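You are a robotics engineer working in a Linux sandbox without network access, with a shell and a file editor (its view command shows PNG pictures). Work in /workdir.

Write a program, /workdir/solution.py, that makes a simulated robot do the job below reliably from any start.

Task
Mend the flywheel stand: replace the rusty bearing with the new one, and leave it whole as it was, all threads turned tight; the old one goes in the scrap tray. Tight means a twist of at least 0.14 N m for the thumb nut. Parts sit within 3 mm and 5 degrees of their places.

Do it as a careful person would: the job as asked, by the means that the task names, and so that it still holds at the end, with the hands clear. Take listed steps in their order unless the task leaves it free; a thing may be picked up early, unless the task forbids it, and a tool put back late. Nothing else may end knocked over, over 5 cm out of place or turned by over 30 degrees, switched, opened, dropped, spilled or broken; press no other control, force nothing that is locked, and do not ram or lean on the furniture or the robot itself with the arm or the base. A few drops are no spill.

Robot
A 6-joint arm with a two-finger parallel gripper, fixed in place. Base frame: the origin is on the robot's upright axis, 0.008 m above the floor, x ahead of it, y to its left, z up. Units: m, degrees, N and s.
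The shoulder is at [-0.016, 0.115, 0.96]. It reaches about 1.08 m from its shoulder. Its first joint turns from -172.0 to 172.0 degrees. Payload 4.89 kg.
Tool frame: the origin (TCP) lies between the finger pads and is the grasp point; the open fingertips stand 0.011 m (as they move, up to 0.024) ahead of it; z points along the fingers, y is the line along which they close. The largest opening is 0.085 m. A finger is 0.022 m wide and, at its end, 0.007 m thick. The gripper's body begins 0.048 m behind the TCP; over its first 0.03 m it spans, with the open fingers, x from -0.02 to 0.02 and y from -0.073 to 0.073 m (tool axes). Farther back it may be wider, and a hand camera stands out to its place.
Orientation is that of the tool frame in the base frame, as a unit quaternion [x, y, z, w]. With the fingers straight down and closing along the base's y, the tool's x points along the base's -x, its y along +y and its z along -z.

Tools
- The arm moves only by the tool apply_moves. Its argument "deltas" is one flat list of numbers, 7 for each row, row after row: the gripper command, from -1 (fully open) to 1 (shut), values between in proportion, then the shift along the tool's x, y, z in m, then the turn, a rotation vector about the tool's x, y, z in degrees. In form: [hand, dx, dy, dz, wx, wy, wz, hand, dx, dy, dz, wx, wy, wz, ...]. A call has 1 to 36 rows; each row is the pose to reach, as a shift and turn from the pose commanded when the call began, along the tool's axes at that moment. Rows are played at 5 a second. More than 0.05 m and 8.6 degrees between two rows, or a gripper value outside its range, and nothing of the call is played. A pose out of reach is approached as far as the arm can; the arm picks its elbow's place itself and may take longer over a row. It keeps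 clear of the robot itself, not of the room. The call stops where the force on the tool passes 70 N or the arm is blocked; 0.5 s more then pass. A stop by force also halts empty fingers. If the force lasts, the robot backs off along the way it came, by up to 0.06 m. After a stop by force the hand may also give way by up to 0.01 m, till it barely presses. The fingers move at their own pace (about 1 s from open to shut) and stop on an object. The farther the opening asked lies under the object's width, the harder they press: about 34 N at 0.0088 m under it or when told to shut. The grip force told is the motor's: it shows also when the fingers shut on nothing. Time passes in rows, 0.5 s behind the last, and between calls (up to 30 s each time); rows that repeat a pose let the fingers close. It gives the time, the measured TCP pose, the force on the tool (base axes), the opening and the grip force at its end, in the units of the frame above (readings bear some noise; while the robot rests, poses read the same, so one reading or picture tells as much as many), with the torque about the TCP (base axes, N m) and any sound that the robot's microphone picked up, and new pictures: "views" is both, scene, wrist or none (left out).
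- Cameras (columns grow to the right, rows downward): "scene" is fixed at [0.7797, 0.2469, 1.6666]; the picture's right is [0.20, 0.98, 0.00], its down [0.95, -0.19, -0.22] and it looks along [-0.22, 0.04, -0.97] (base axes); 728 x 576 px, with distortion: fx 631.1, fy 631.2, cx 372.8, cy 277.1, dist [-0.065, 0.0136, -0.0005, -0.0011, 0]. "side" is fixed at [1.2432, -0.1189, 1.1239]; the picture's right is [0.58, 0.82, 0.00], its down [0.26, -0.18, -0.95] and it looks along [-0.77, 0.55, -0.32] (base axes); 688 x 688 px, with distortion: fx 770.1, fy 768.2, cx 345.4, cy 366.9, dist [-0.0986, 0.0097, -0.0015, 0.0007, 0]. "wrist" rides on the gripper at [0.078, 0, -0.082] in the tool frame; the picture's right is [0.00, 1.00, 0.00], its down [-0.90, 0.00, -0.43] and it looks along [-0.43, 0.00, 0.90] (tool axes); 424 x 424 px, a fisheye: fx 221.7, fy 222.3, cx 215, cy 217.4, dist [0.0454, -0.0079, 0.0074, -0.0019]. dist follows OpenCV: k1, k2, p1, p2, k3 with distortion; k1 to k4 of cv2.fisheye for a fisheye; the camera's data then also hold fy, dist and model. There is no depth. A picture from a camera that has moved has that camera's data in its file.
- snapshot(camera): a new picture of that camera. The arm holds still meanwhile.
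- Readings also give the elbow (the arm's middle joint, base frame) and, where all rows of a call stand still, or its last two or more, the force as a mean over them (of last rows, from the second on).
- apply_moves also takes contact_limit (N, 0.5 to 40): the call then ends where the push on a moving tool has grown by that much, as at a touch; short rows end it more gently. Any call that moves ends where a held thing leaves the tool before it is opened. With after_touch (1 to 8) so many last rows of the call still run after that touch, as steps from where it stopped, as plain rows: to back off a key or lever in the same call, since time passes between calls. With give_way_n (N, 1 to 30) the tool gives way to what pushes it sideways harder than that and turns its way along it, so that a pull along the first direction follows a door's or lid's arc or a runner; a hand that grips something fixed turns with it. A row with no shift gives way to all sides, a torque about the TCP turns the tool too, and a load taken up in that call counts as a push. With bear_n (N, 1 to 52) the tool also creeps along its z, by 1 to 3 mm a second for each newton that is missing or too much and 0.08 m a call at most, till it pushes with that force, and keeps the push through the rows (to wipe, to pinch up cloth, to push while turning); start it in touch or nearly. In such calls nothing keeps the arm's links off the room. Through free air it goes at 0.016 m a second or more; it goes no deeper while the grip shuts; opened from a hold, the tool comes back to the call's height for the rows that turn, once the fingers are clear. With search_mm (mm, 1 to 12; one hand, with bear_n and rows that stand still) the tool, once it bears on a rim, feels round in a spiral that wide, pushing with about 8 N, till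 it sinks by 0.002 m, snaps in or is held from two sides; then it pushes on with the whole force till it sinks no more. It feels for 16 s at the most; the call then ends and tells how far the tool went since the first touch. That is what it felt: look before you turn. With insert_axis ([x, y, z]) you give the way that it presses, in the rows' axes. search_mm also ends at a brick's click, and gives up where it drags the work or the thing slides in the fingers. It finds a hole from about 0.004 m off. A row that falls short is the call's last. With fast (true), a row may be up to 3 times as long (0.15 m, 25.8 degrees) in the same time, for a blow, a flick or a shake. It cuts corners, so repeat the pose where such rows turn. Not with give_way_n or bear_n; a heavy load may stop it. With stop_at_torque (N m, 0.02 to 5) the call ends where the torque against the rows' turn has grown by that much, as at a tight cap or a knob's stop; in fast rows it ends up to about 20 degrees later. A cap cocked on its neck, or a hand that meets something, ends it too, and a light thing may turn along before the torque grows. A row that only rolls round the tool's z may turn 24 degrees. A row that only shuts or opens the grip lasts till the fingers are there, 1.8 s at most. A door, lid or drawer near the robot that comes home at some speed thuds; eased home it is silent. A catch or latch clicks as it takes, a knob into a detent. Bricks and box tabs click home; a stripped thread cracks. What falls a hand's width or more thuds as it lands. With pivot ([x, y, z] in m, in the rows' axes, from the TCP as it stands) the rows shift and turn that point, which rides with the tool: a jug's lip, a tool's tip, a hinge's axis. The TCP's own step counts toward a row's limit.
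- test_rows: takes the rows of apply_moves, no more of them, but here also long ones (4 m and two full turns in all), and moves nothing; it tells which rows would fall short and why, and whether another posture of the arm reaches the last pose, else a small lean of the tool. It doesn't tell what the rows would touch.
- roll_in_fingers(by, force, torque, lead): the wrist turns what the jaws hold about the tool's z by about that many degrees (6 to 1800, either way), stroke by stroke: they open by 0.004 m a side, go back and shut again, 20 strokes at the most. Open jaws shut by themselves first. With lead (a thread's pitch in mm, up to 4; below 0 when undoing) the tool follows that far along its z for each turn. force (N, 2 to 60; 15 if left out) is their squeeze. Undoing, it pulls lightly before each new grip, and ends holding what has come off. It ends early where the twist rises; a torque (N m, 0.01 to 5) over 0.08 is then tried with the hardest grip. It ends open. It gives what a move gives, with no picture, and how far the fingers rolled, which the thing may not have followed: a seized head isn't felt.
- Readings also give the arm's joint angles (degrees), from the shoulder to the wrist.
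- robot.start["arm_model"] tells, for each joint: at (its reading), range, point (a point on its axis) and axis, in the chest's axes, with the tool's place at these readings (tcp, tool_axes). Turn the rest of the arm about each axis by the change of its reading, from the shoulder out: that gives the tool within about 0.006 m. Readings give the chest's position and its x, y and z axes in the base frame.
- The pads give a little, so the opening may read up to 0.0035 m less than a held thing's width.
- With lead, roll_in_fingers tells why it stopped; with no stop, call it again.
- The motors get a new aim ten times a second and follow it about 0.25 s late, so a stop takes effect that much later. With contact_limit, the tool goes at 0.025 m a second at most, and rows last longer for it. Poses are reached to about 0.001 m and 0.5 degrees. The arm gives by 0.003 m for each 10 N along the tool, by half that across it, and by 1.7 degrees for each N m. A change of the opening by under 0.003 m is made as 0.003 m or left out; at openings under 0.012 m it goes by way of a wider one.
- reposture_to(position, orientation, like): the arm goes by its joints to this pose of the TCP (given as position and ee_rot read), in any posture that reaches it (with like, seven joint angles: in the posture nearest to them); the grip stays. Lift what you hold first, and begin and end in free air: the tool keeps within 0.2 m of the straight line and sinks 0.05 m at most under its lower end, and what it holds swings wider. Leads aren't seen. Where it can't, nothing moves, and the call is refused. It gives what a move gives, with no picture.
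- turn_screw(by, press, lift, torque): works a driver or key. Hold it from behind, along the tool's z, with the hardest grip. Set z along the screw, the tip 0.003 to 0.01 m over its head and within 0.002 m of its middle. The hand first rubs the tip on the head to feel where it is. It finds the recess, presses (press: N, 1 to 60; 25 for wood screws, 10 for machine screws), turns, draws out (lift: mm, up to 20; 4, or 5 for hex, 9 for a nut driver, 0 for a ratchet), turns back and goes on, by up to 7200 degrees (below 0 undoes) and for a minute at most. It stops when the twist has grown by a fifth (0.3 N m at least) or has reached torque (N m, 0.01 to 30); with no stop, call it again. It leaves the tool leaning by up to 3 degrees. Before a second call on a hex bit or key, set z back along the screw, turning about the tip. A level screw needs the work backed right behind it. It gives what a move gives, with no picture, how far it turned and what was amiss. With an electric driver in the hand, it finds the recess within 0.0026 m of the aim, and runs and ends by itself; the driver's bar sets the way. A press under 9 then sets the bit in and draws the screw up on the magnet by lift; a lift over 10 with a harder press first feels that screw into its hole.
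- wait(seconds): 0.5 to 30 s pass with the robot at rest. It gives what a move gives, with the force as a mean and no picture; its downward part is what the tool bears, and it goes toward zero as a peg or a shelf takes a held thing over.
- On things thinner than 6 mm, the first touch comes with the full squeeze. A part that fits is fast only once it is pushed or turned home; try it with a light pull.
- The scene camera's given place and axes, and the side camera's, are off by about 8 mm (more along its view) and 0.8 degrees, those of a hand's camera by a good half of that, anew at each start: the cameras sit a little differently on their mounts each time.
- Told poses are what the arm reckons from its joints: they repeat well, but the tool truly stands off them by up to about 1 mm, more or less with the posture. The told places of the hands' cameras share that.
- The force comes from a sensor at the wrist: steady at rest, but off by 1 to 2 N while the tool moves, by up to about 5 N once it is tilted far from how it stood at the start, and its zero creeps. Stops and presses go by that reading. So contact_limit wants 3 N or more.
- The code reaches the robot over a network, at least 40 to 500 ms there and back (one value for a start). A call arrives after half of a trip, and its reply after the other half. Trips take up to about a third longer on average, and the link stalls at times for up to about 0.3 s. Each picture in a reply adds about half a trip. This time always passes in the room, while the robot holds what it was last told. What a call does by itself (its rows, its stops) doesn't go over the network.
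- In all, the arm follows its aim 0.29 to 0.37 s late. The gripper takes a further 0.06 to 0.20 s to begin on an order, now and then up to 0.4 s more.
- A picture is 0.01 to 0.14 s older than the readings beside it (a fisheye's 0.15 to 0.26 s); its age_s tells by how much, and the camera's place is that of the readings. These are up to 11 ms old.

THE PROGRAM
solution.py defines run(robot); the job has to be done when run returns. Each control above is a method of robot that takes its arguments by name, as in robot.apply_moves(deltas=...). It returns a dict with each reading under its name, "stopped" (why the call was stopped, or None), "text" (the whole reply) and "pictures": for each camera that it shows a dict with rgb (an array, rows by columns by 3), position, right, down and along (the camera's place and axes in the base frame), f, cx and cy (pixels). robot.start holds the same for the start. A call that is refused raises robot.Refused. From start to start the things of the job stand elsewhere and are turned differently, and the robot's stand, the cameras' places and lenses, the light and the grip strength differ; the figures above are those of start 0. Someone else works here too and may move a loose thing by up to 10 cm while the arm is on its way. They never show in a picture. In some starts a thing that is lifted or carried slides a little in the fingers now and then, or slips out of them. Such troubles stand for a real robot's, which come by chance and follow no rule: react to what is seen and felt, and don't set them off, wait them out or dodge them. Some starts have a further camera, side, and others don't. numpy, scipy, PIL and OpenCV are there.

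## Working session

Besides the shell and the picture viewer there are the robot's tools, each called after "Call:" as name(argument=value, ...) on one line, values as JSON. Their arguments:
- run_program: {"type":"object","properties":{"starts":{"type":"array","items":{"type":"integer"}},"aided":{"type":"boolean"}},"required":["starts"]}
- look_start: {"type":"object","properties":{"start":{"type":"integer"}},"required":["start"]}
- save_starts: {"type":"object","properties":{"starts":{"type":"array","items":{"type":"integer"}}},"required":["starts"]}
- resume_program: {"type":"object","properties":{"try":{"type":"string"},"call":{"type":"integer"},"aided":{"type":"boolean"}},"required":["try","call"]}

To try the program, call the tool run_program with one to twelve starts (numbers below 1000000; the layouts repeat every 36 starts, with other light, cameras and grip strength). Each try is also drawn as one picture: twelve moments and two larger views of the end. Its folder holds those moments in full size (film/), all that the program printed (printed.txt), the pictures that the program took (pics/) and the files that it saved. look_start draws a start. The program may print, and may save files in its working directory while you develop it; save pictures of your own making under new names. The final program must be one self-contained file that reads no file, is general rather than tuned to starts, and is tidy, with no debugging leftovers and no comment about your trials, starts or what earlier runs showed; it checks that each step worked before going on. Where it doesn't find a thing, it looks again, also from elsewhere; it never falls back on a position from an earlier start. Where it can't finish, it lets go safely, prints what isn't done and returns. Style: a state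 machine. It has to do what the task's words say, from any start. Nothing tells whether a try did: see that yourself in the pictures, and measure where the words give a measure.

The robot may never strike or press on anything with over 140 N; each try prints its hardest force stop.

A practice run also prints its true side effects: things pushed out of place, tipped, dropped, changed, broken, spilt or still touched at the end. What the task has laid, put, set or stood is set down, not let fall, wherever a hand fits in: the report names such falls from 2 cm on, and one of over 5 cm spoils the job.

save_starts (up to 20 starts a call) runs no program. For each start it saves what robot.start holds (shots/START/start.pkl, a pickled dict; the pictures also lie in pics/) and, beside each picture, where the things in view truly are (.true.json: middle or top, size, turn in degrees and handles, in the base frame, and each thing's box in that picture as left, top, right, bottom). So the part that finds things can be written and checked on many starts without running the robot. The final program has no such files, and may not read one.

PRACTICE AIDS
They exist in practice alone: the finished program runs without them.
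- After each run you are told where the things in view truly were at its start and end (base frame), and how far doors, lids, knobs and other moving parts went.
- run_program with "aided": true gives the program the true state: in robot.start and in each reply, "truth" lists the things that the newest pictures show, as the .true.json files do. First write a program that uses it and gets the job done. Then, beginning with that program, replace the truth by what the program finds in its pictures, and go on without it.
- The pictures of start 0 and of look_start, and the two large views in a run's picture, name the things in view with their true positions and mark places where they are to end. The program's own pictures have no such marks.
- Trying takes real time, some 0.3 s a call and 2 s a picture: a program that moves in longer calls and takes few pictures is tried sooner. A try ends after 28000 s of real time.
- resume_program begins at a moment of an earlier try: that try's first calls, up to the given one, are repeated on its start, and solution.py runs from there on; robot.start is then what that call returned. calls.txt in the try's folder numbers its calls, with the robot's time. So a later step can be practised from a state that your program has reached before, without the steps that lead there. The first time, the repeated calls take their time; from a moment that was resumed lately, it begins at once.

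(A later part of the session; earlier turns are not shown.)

View /workdir/v/scenes0.jpg

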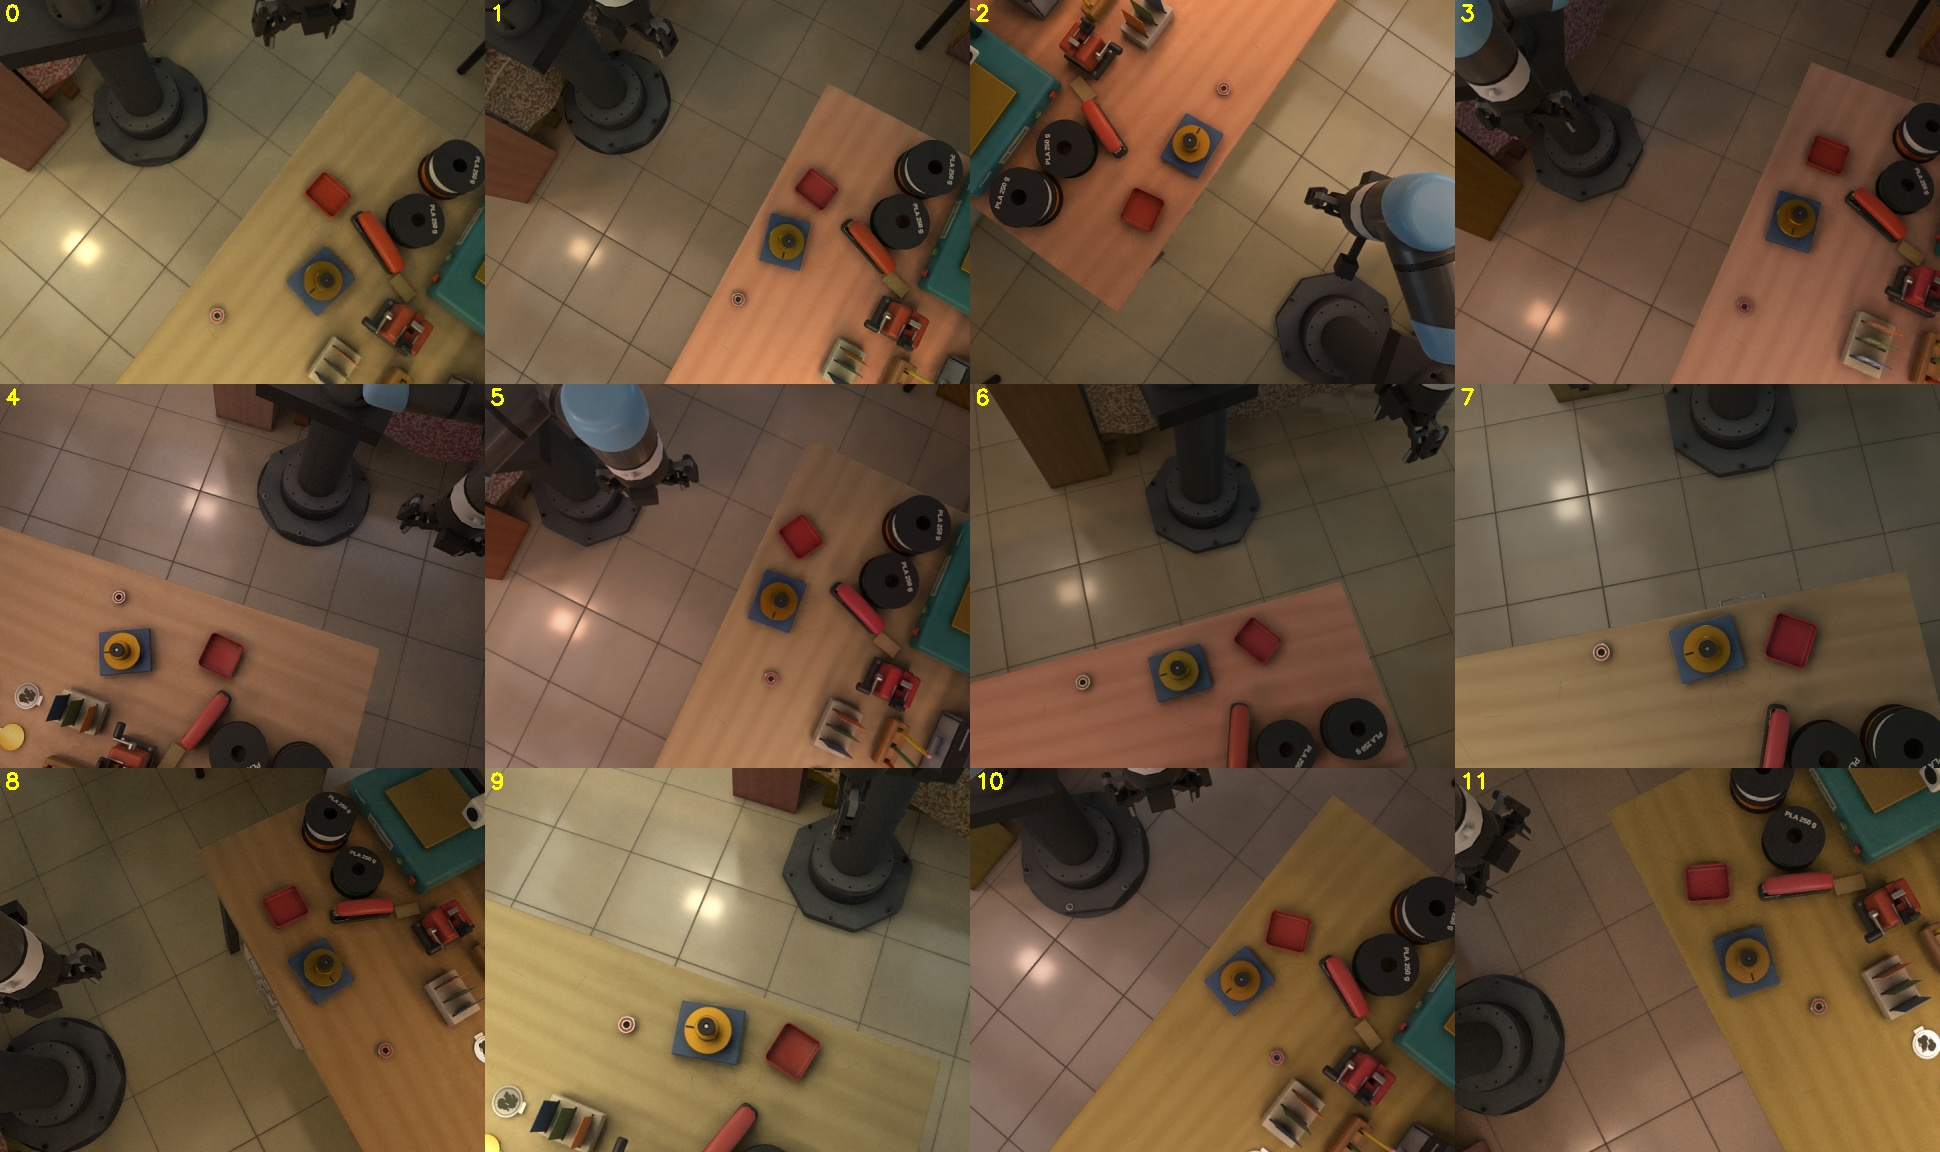

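```bash
cd /workdir; python3 - <<'E'
import cv2,numpy as np,json
ims=[]
for s in range(40):
    th={t['name']:t for t in json.load(open(f'shots/{s}/pics/000_side.true.json'))['things']}
    if 'flywheel stand base' not in th: continue
    b=th['flywheel stand base']['box']
    im=cv2.imread(f'shots/{s}/pics/000_side.png')
    cx,cy=(b[0]+b[2])//2,(b[1]+b[3])//2-10; h=int((b[2]-b[0])*0.6)
    c=cv2.getRectSubPix(im,(2*h,2*h),(cx,cy))
    c=cv2.resize(c,(400,400),interpolation=cv2.INTER_CUBIC)
    c=np.clip((c/255.)**0.7*255,0,255).astype(np.uint8)
    cv2.putText(c,str(s),(5,20),0,0.7,(0,255,255),2)
    ims.append((h,c))
ims=[c for h,c in sorted(ims,key=lambda a:-a[0])][:12]
cv2.imwrite('v/sides.jpg',np.vstack([np.hstack(ims[r*4:r*4+4]) for r in range(3)]))
E
```

```text
(no output)
```

View /workdir/v/sides.jpg

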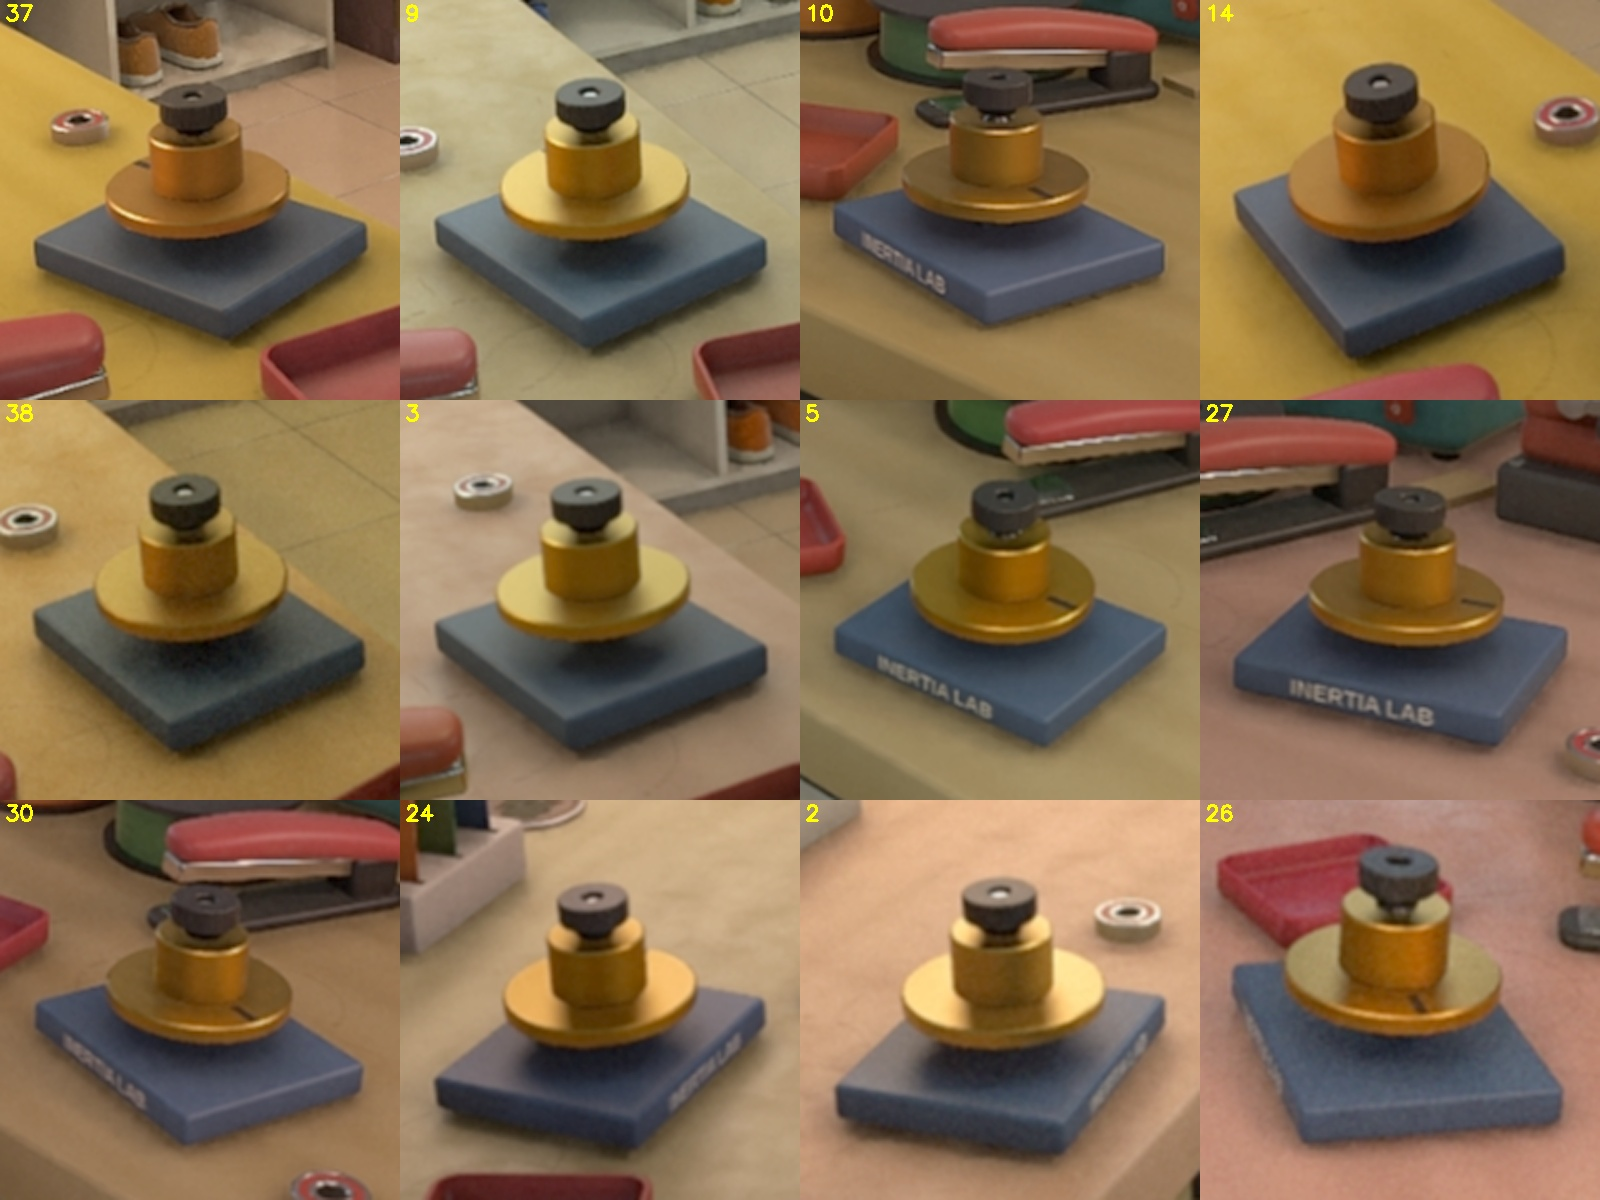

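View /workdir/v/scenes1.jpg

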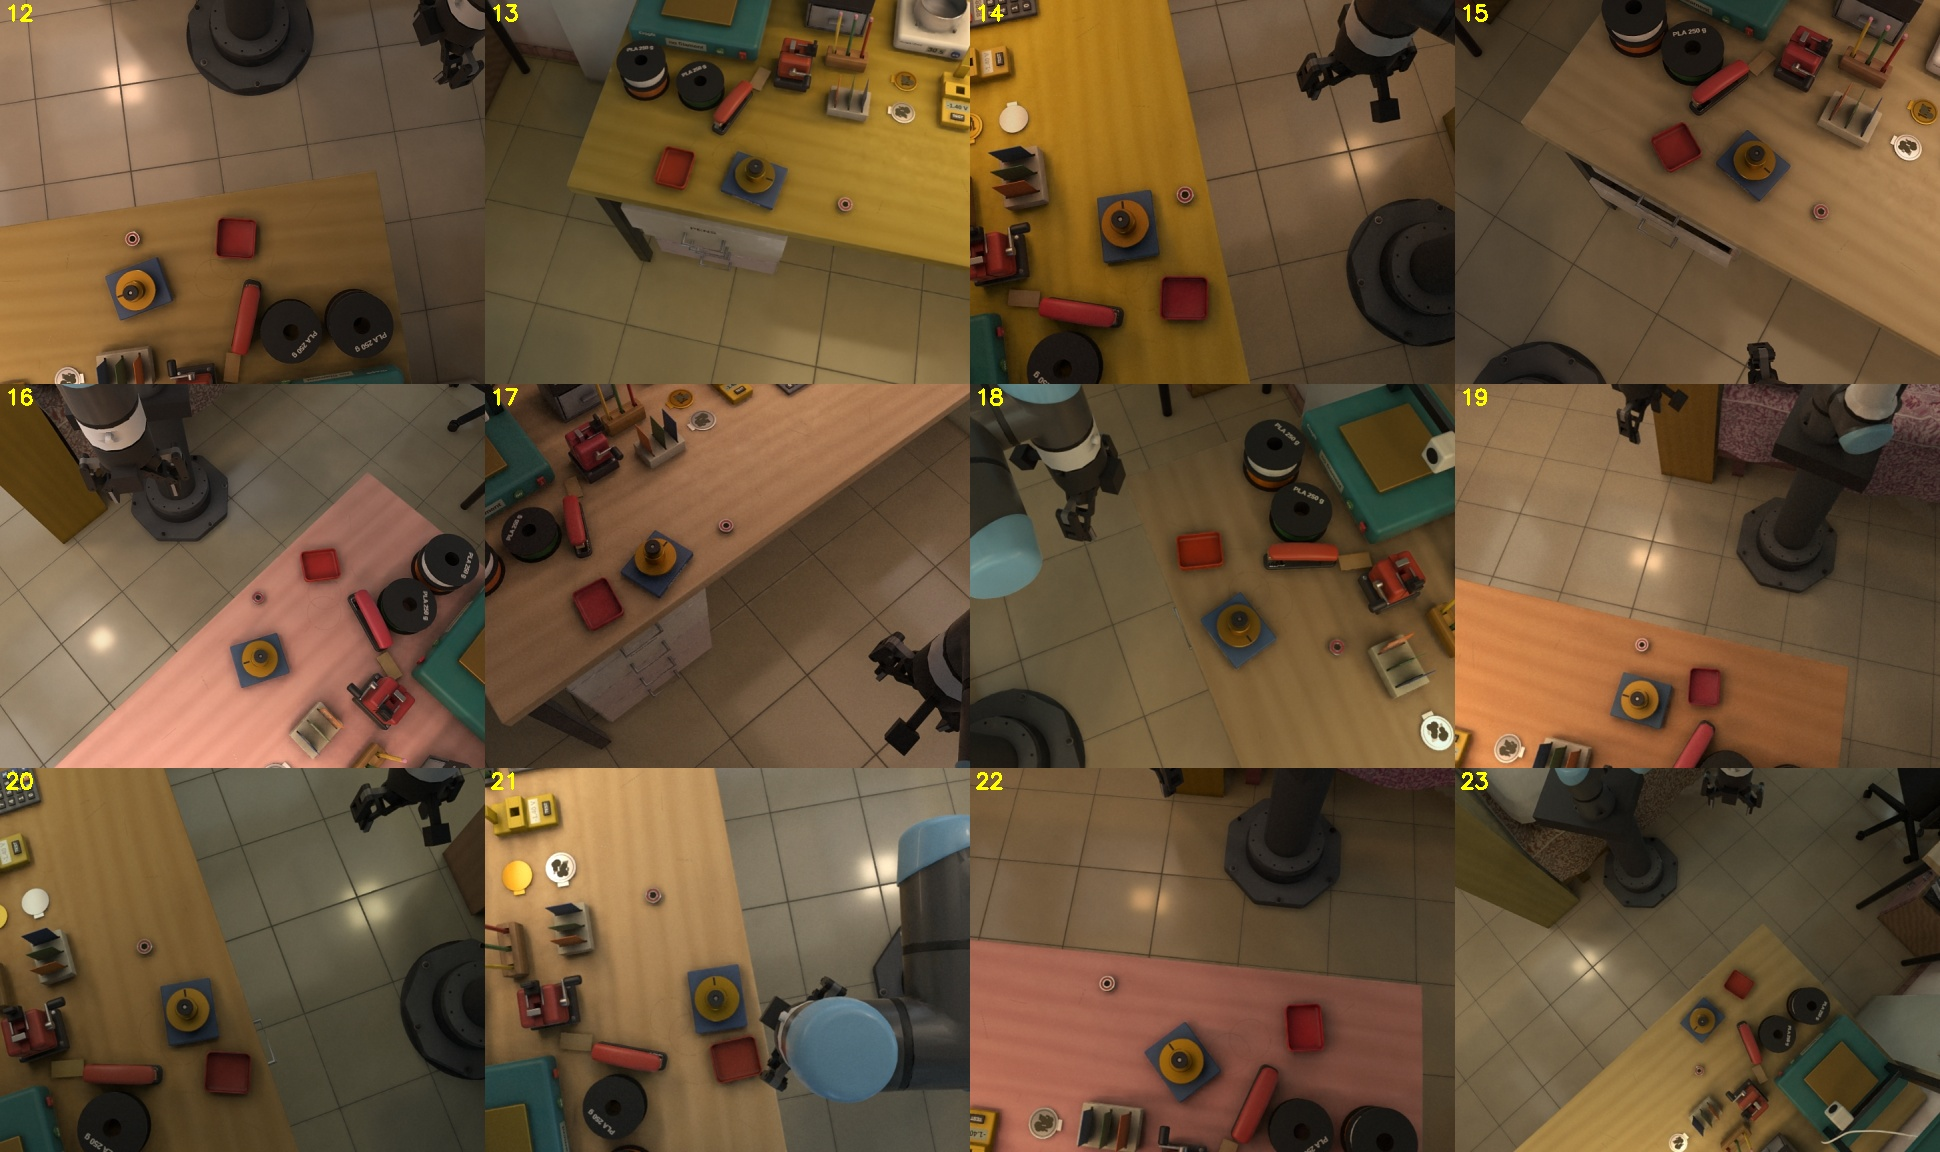

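View /workdir/v/scenes2.jpg

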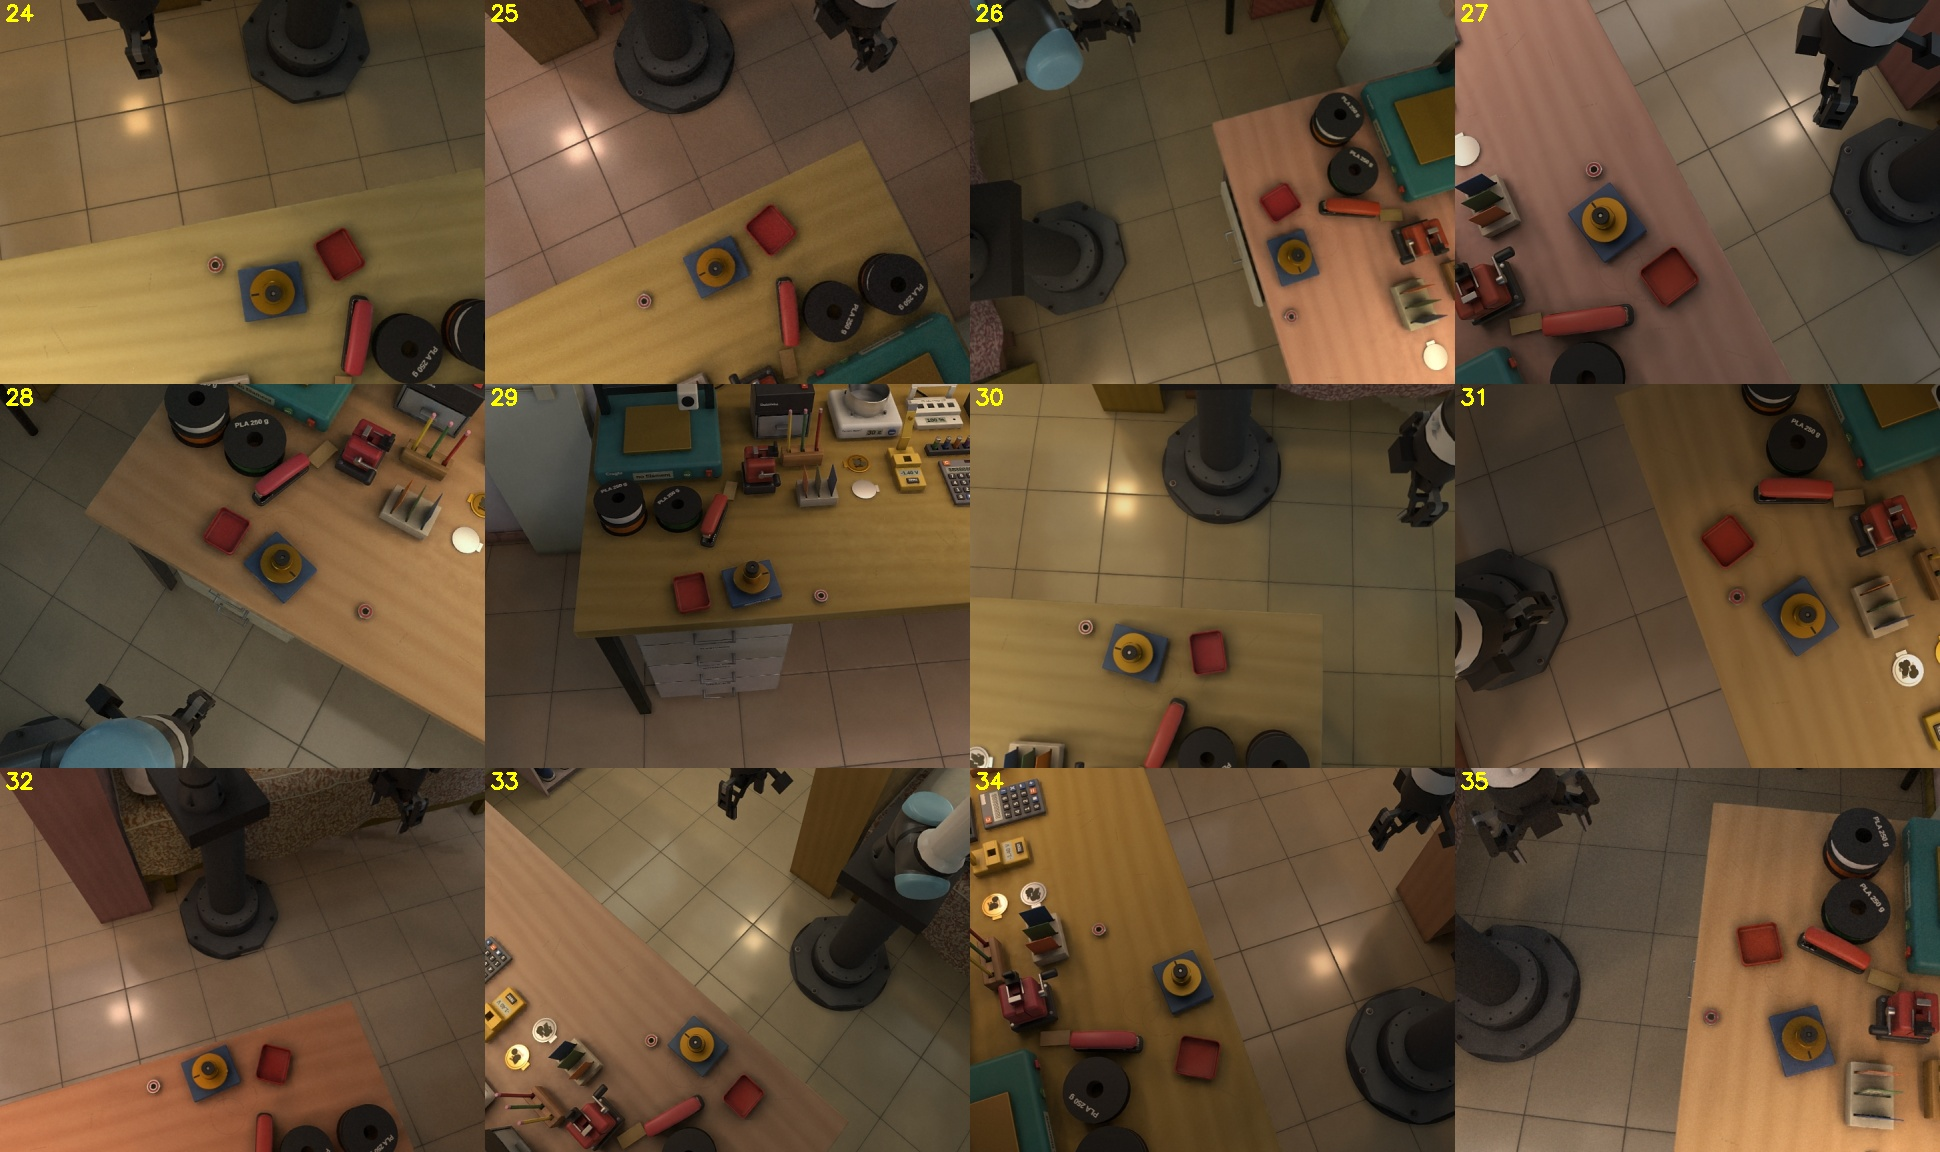

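```bash
cd /workdir; mkdir -p dev; cat > dev/exlib.py <<'E'
import numpy as np, pickle, json
from scipy.spatial.transform import Rotation as Rot
np.set_printoptions(precision=4,suppress=True,linewidth=160)
def down(yaw):
    c,s=np.cos(np.radians(yaw)),np.sin(np.radians(yaw))
    return np.array([[-c,-s,0],[-s,c,0],[0,0,-1.]])
def g_of(w): return float(np.clip(1-2*w/0.085,-1,1))
class Arm:
    def __init__(s,robot):
        s.r=robot; s.g=-1; s.truth={}; s.log=[]; s.take(robot.start,'start'); s.sync()
    def sync(s): s.cp=s.p.copy(); s.cR=s.R.copy()
    def take(s,rep,tag='',full=False):
        s.rep=rep
        if 'position' in rep:
            s.p=np.array(rep['position']); s.R=Rot.from_quat(rep['ee_rot']).as_matrix()
        for t in rep.get('truth',[]) or []: s.truth[t['name']]=t
        s.log.append((tag,rep))
        if full: print('##',tag,rep['text'],list(rep.keys()))
        elif 'position' in rep:
            print(tag,'t',rep['clock'],'p',s.p,'yaw %.1f'%s.yaw(),'z',s.R[:2,2],'F',rep['force'],'T',rep['torque'],'w',rep['gripper_width'],rep['grasp_force'],rep['stopped'],'j6',rep['joint angles'][-1])
        return rep
    def yaw(s): return np.degrees(np.arctan2(-s.R[1,0],-s.R[0,0]))
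    def go(s,p=None,R=None,g=None,step=0.04,astep=8,hold=0,tag='go',full=False,**kw):
        p=s.cp if p is None else np.array(p,float); R=s.cR if R is None else R
        if g is not None: s.g=g
        while True:
            d=s.cR.T@(p-s.cp); w=Rot.from_matrix(s.cR.T@R).as_rotvec(degrees=True)
            n=max(1,int(np.ceil(np.linalg.norm(d)/step)),int(np.ceil(np.linalg.norm(w)/astep)))
            m=min(n,36-hold)
            rows=[[s.g,*(d*k/n),*(w*k/n)] for k in range(1,m+1)]
            rows+=[rows[-1]]*hold
            rep=s.r.apply_moves(deltas=[float(x) for r in rows for x in r],**kw)
            s.cp=s.cp+s.cR@d*m/n; s.cR=s.cR@Rot.from_rotvec(w*m/n,degrees=True).as_matrix()
            s.take(rep,tag,full)
            if rep['stopped']: s.sync(); return rep
            if m==n: return rep
    def show(s,*names):
        for n,t in s.truth.items():
            if any(k in n for k in names or ('bearing','fly','nut','washer','spacer','scrap')): print('   ',t)
    def save(s): pickle.dump(s.log,open('log.pkl','wb'))
E
cat > dev/e1.py <<'E'
def run(robot):
    a=Arm(robot); print(robot.start.get('truth'))
    n=a.truth['thumb nut']; c=np.array(n['centre']); top=n['foot_top_z'][1]
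    az=np.degrees(np.arctan2(c[1],c[0]))
    a.go([c[0],c[1],top+0.12],down(az),views='wrist',full=True)
    print('cmd',a.cp)
    a.go([c[0],c[1],top+0.04],down(az),views='wrist')
    a.go([c[0],c[1],top+0.04],down(az+90),views='wrist')
    a.go([c[0],c[1],top+0.04],down(az-90),views='wrist')
    a.go([c[0],c[1],top+0.04],down(az),g=g_of(0.045),views='wrist')
    print('cmd',a.cp)
    a.go([c[0],c[1],top+0.012],contact_limit=6,views='both',full=True)
    a.take(robot.snapshot(camera='side'),'snap',True)
    a.go(g=g_of(0.024),hold=4,views='wrist',full=True)
    a.take(robot.snapshot(camera='side'),'snap')
    a.show()
    a.take(robot.roll_in_fingers(by=-720,lead=-1.25,force=25),'roll',True); a.sync()
    a.take(robot.snapshot(camera='side'),'snap'); a.show('nut','base')
    a.take(robot.roll_in_fingers(by=-1800,lead=-1.25,force=25),'roll',True); a.sync()
    a.take(robot.snapshot(camera='side'),'snap'); a.show('nut','base')
    a.take(robot.roll_in_fingers(by=-1800,lead=-1.25,force=25),'roll',True); a.sync()
    a.take(robot.snapshot(camera='side'),'snap'); a.show('nut','base')
    a.save()
E
cat dev/exlib.py dev/e1.py > solution.py
```

```text
(no output)
```

Call:
run_program(starts=[9], aided=true)

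```text
start 9: the program ran to its end; ended at 216 s after 15 calls; force stops 0; side effects: fw nut is still touched; picture: runs/003_start9/film.png
truly, at the start (base frame, m): flywheel stand base middle [0.316, 0.783, 0.807], turned 1.0 degrees; new bearing middle [0.469, 0.796, 0.771], turned -78.0 degrees; brass flywheel middle [0.316, 0.783, 0.817], turned 1.0 degrees; thumb nut middle [0.316, 0.783, 0.843], turned 1.0 degrees; scrap top [0.163, 0.789, 0.77], turned -23.0 degrees; scrap tray middle [0.163, 0.789, 0.776], turned -23.0 degrees
truly, at the end (base frame, m): flywheel stand base middle [0.316, 0.783, 0.807], turned 1.0 degrees; new bearing middle [0.469, 0.796, 0.771], turned -78.0 degrees; brass flywheel middle [0.316, 0.783, 0.817], turned 1.0 degrees; thumb nut middle [0.316, 0.783, 0.855], turned -22.0 degrees; scrap top [0.163, 0.789, 0.77], turned -23.0 degrees; scrap tray middle [0.163, 0.789, 0.776], turned -23.0 degrees; stapler arm middle [0.252, 0.96, 0.805], turned to -0.0 degrees (shut 0.0, open 9.0); stapler middle [0.252, 0.958, 0.781], turned 60.0 degrees; pencil sharpener crank middle [0.407, 1.007, 0.836], turned to 0.0 degrees (shut 0.0, open 360.0); expired gym card middle [0.486, 0.988, 0.813], turned 80.0 degrees; filament spool middle [0.175, 1.012, 0.786], turned 30.0 degrees; plywood offcut middle [0.313, 1.049, 0.769], turned 65.0 degrees; expired bus card middle [0.522, 0.982, 0.813], turned 80.0 degrees; card rack middle [0.52, 0.982, 0.781], turned -10.0 degrees; expired library card middle [0.554, 0.977, 0.813], turned 80.0 degrees; filament spool middle [0.042, 1.036, 0.826], turned 10.0 degrees
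truly, parts that move: stapler arm turns from 0 (shut) to 9 (open) degrees: -0 at the start, -0 to -0 on the way, -0 at the end; pencil sharpener crank turns from 0 (shut) to 360 (open) degrees: 0 at the start, 0 to 0 on the way, 0 at the end; pencil clamp slides from 0 (shut) to 20 (open) mm: 20 at the start, 20 to 20 on the way, 20 at the end; filament printer switch turns from -11 (shut) to 11 (open) degrees: -11 at the start, -11 to -11 on the way, -11 at the end
.0, 1.0, 0.0], [0.0, 0.0, 1.0]]
fingers rolled: -701.0
strokes: 6 ['stopped', 'text', 'clock', 'position', 'ee_rot', 'force', 'mean force', 'torque', 'gripper_width', 'grasp_force', 'joint angles', 'elbow', 'chest position', 'chest axes', 'fingers rolled', 'strokes', 'truth', 'pictures']
    {'name': 'flywheel stand base', 'centre': [0.316, 0.783, 0.807], 'size': [0.12, 0.1, 0.082], 'yaw': 1.0, 'tilt': 0, 'foot_top_z': [0.766, 0.848]}
    {'name': 'thumb nut', 'centre': [0.316, 0.783, 0.845], 'size': [0.03, 0.03, 0.016], 'yaw': -18.0, 'tilt': 0, 'foot_top_z': [0.837, 0.853]}
## roll clock: 152.2
position: [0.3175, 0.7826, 0.8689]
ee_rot: [0.946, 0.325, 0.001, 0.01]
force: [-0.2, -0.2, 0.3]
mean force: [-0.49, -0.13, 0.06]
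torque: [0.05, -0.03, 0.01]
gripper_width: 0.0449
grasp_force: 0.0
joint angles: [62.7, 52.8, 0.0, 52.6, 104.8, 90.9, -155.3]
elbow: [0.209, 0.304, 1.217]
chest position: [-0.0001, 0.0, 0.96]
chest axes: [[1.0, 0.0, 0.0], [0.0, 1.0, 0.0], [0.0, 0.0, 1.0]]
fingers rolled: -720.0
strokes: 5 ['stopped', 'text', 'clock', 'position', 'ee_rot', 'force', 'mean force', 'torque', 'gripper_width', 'grasp_force', 'joint angles', 'elbow', 'chest position', 'chest axes', 'fingers rolled', 'strokes', 'truth', 'pictures']
    {'name': 'flywheel stand base', 'centre': [0.316, 0.783, 0.807], 'size': [0.12, 0.1, 0.082], 'yaw': 1.0, 'tilt': 0, 'foot_top_z': [0.766, 0.848]}
    {'name': 'thumb nut', 'centre': [0.316, 0.783, 0.848], 'size': [0.03, 0.03, 0.016], 'yaw': -19.0, 'tilt': 0, 'foot_top_z': [0.84, 0.856]}
## roll clock: 215.4
position: [0.3172, 0.7823, 0.8762]
ee_rot: [0.945, 0.327, 0.0, 0.008]
force: [0.1, 0.0, 0.0]
torque: [0.01, 0.02, 0.01]
gripper_width: 0.0297
grasp_force: 36.8
joint angles: [62.6, 52.4, 0.0, 52.3, 104.1, 90.7, -155.6]
elbow: [0.2089, 0.3021, 1.2188]
chest position: [-0.0001, 0.0, 0.96]
chest axes: [[1.0, 0.0, 0.0], [0.0, 1.0, 0.0], [0.0, 0.0, 1.0]]
fingers rolled: -720.0
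strokes: 5
stopped: it has come off its thread and is still held ['stopped', 'text', 'clock', 'position', 'ee_rot', 'force', 'torque', 'gripper_width', 'grasp_force', 'joint angles', 'elbow', 'chest position', 'chest axes', 'fingers rolled', 'strokes', 'truth', 'pictures']
    {'name': 'flywheel stand base', 'centre': [0.316, 0.783, 0.807], 'size': [0.12, 0.1, 0.082], 'yaw': 1.0, 'tilt': 0, 'foot_top_z': [0.766, 0.848]}
    {'name': 'thumb nut', 'centre': [0.316, 0.783, 0.855], 'size': [0.03, 0.03, 0.016], 'yaw': -22.0, 'tilt': 2, 'foot_top_z': [0.846, 0.863]}
```

```bash
cd /workdir; ls runs runs/003_start9 runs/003_start9/*/; cat runs/003_start9/calls.txt | cut -c1-200; grep -v '^chest\|^elbow' runs/003_start9/printed.txt | cut -c1-260 | head -80
```

```text
runs:
003_start9

runs/003_start9:
calls.txt
film
film.png
log.pkl
pics
printed.txt
solution.py

runs/003_start9/film/:
00_0s.png
01_7s.png
02_7s.png
03_13s.png
04_13s.png
05_88s.png
06_88s.png
07_152s.png
08_152s.png
09_215s.png
10_215s.png
11_216s.png

runs/003_start9/pics/:
000_scene.json
000_scene.png
000_side.json
000_side.png
000_wrist.json
000_wrist.png
001_wrist.json
001_wrist.png
002_wrist.json
002_wrist.png
003_wrist.json
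003_wrist.png
005_wrist.json
005_wrist.png
006_wrist.json
006_wrist.png
007_scene.json
007_scene.png
007_wrist.json
007_wrist.png
008_side.json
008_side.png
009_wrist.json
009_wrist.png
010_side.json
010_side.png
013_side.json
013_side.png
016_side.json
016_side.png
019_side.json
019_side.png
1 2.7 s apply_moves
2 3.8 s apply_moves
3 7.0 s apply_moves
4 9.9 s apply_moves
5 11.5 s apply_moves
6 13.3 s apply_moves
7 13.5 s snapshot
8 15.6 s apply_moves
9 15.7 s snapshot
10 87.8 s roll_in_fingers
11 87.9 s snapshot
12 152.2 s roll_in_fingers
13 152.3 s snapshot
14 215.4 s roll_in_fingers
15 215.5 s snapshot
start t 0.0 p [0.1651 0.4829 1.0862] yaw 0.0 z [ 0.002 -0.002] F [0.0, 0.0, 0.0] T [0.0, 0.0, 0.0] w 0.0851 0.0 None j6 62.0
[{'name': 'flywheel stand base', 'centre': [0.316, 0.783, 0.807], 'size': [0.12, 0.1, 0.082], 'yaw': 1.0, 'tilt': 0, 'foot_top_z': [0.766, 0.848]}, {'name': 'new bearing', 'centre': [0.469, 0.796, 0.771], 'size': [0.032, 0.032, 0.01], 'yaw': -78.0, 'tilt': 0, 
## go clock: 2.7
position: [0.3154, 0.7829, 0.9703]
ee_rot: [-0.559, 0.829, -0.001, -0.001]
force: [-0.7, 0.4, 0.4]
torque: [-0.05, -0.11, 0.0]
gripper_width: 0.0851
grasp_force: 0.1
joint angles: [62.6, 49.2, 0.0, 44.5, 93.6, 90.0, -5.5]
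joints allow a turn about the tool's z of: [180.0, -170.0]
cmd [0.316 0.783 0.971]
go t 3.8 p [0.3155 0.7834 0.8913] yaw 68.0 z [ 0.0011 -0.0017] F [0.2, 0.0, 0.7] T [0.01, 0.03, 0.0] w 0.0851 0.0 None j6 -5.4
go t 7.0 p [0.3156 0.7835 0.8913] yaw 157.9 z [-0.0023 -0.0016] F [-0.6, -0.2, 0.1] T [0.05, -0.09, 0.0] w 0.0851 0.0 None j6 -95.4
go t 9.9 p [0.3152 0.7831 0.8912] yaw -121.9 z [-0.0017 -0.001 ] F [-0.2, 0.5, 0.4] T [-0.05, -0.02, 0.0] w 0.0851 0.1 None j6 -175.6
go t 11.5 p [0.3151 0.7832 0.8912] yaw -121.9 z [-0.0017 -0.001 ] F [-0.1, 0.2, 0.5] T [-0.02, -0.02, 0.0] w 0.0451 0.1 None j6 -175.5
cmd [0.316 0.783 0.891]
## go clock: 13.3
position: [0.3145, 0.784, 0.8626]
ee_rot: [0.874, 0.486, 0.002, 0.001]
force: [-0.5, 0.5, 0.4]
torque: [-0.06, -0.07, 0.0]
gripper_width: 0.0451
grasp_force: 0.0
joint angles: [62.7, 52.6, 0.0, 54.3, 107.0, 90.2, -175.3]
joints allow a turn about the tool's z of: [350.0, 0.0]
## snap taken ['stopped', 'text', 'taken', 'truth', 'pictures']
## go clock: 15.6
position: [0.3172, 0.7822, 0.8634]
ee_rot: [0.875, 0.484, 0.003, 0.005]
force: [4.0, -3.5, 0.6]
mean force: [3.71, -3.04, 0.84]
torque: [-0.17, -0.15, 0.04]
gripper_width: 0.0299
grasp_force: 21.6
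joint angles: [62.6, 52.6, 0.0, 54.1, 106.7, 90.6, -175.3]
joints allow a turn about the tool's z of: [350.0, 0.0]
    {'name': 'flywheel stand base', 'centre': [0.316, 0.783, 0.807], 'size': [0.12, 0.1, 0.082], 'yaw': 1.0, 'tilt': 0, 'foot_top_z': [0.766, 0.848]}
    {'name': 'new bearing', 'centre': [0.469, 0.796, 0.771], 'size': [0.032, 0.032, 0.01], 'yaw': -78.0, 'tilt': 0, 'foot_top_z': [0.766, 0.776]}
    {'name': 'brass flywheel', 'centre': [0.316, 0.783, 0.817], 'size': [0.084, 0.084, 0.034], 'yaw': 1.0, 'tilt': 0, 'foot_top_z': [0.8, 0.834]}
    {'name': 'thumb nut', 'centre': [0.316, 0.783, 0.843], 'size': [0.03, 0.03, 0.016], 'yaw': 1.0, 'tilt': 0, 'foot_top_z': [0.835, 0.851]}
    {'name': 'scrap', 'top': [0.163, 0.789, 0.77], 'size': [0.069, 0.077], 'yaw': -23.0}
    {'name': 'scrap tray', 'centre': [0.163, 0.789, 0.776], 'size': [0.075, 0.082, 0.019], 'yaw': -23.0, 'tilt': 0, 'foot_top_z': [0.766, 0.785]}
## roll clock: 87.8
position: [0.3178, 0.782, 0.8664]
ee_rot: [0.946, 0.325, -0.005, 0.0]
force: [0.2, -0.3, 0.4]
mean force: [0.07, -0.27, 0.26]
torque: [0.05, 0.03, 0.01]
gripper_width: 0.0449
grasp_force: 0.2
joint angles: [62.3, 52.5, 0.0, 53.7, 105.8, 89.7, -155.7]
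fingers rolled: -701.0
strokes: 6 ['stopped', 'text', 'clock', 'position', 'ee_rot', 'force', 'mean force', 'torque', 'gripper_width', 'grasp_force', 'joint angles', 'elbow', 'chest position', 'chest axes', 'fingers rolled', 'strokes', 'truth', 'pictures']
    {'name': 'flywheel stand base', 'centre': [0.316, 0.783, 0.807], 'size': [0.12, 0.1, 0.082], 'yaw': 1.0, 'tilt': 0, 'foot_top_z': [0.766, 0.848]}
    {'name': 'thumb nut', 'centre': [0.316, 0.783, 0.845], 'size': [0.03, 0.03, 0.016], 'yaw': -18.0, 'tilt': 0, 'foot_top_z': [0.837, 0.853]}
## roll clock: 152.2
position: [0.3175, 0.7826, 0.8689]
ee_rot: [0.946, 0.325, 0.001, 0.01]
force: [-0.2, -0.2, 0.3]
mean force: [-0.49, -0.13, 0.06]
torque: [0.05, -0.03, 0.01]
gripper_width: 0.0449
grasp_force: 0.0
joint angles: [62.7, 52.8, 0.0, 52.6, 104.8, 90.9, -155.3]
fingers rolled: -720.0
strokes: 5 ['stopped', 'text', 'clock', 'position', 'ee_rot', 'force', 'mean force', 'torque', 'gripper_width', 'grasp_force', 'joint angles', 'elbow', 'chest position', 'chest axes', 'fingers rolled', 'strokes', 'truth', 'pictures']
    {'name': 'flywheel stand base', 'centre': [0.316, 0.783, 0.807], 'size': [0.12, 0.1, 0.082], 'yaw': 1.0, 'tilt': 0, 'foot_top_z': [0.766, 0.848]}
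    {'name': 'thumb nut', 'centre': [0.316, 0.783, 0.848], 'size': [0.03, 0.03, 0.016], 'yaw': -19.0, 'tilt': 0, 'foot_top_z': [0.84, 0.856]}
## roll clock: 215.4
position: [0.3172, 0.7823, 0.8762]
ee_rot: [0.945, 0.327, 0.0, 0.008]
force: [0.1, 0.0, 0.0]
torque: [0.01, 0.02, 0.01]
gripper_width: 0.0297
grasp_force: 36.8
joint angles: [62.6, 52.4, 0.0, 52.3, 104.1, 90.7, -155.6]
fingers rolled: -720.0
strokes: 5
stopped: it has come off its thread and is still held ['stopped', 'text', 'clock', 'position', 'ee_rot', 'force', 'torque', 'gripper_width', 'grasp_force', 'joint angles', 'elbow', 'chest position', 'chest axes', 'fingers rolled', 'strokes', 'truth', 'pictures
```

View /workdir/runs/003_start9/film.png

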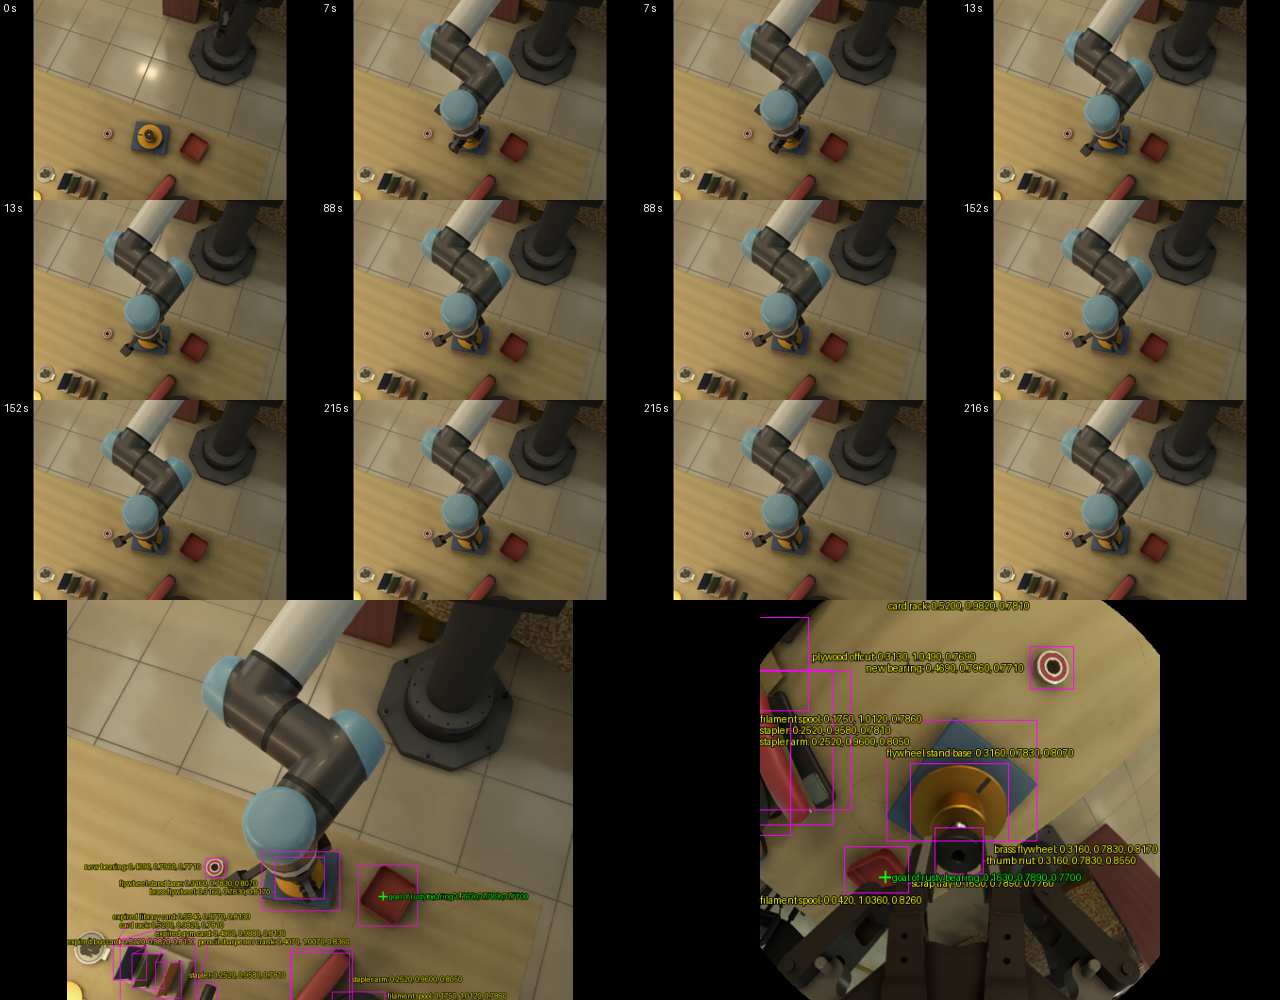

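```bash
cd /workdir; cat > dev/mont.py <<'E'
import sys,cv2,numpy as np,os
# usage: mont.py out cols size [crop=x0,y0,x1,y1] [gamma=g] files...
out,cols,size=sys.argv[1],int(sys.argv[2]),int(sys.argv[3]); crop=None; ims=[]; gam=1
for f in sys.argv[4:]:
    if f.startswith('crop='): crop=None if f=='crop=' else list(map(int,f[5:].split(','))); continue
    if f.startswith('gamma='): gam=float(f[6:]); continue
    im=cv2.imread(f)
    if crop: im=im[crop[1]:crop[3],crop[0]:crop[2]]
    k=size/max(im.shape[:2]); im=cv2.resize(im,None,fx=k,fy=k,interpolation=cv2.INTER_CUBIC if k>1 else cv2.INTER_AREA)
    im=((im/255.)**gam*255).astype(np.uint8)
    c=np.zeros((size,size,3),np.uint8); c[:im.shape[0],:im.shape[1]]=im[:size,:size]
    p=f.split('/'); cv2.putText(c,(p[1][-9:]+' ' if len(p)>2 else '')+p[-1][:-4],(3,14),0,0.45,(0,255,255),1); ims.append(c)
while len(ims)%cols: ims.append(np.zeros_like(ims[0]))
cv2.imwrite(out,np.vstack([np.hstack(ims[i:i+cols]) for i in range(0,len(ims),cols)]))
E
R=runs/003_start9/pics; python3 dev/mont.py v/a.jpg 3 560 $R/00{1,2,3,6,7,9}_wrist.png $R/0{08,10,19}_side.png
```

```text
(no output)
```

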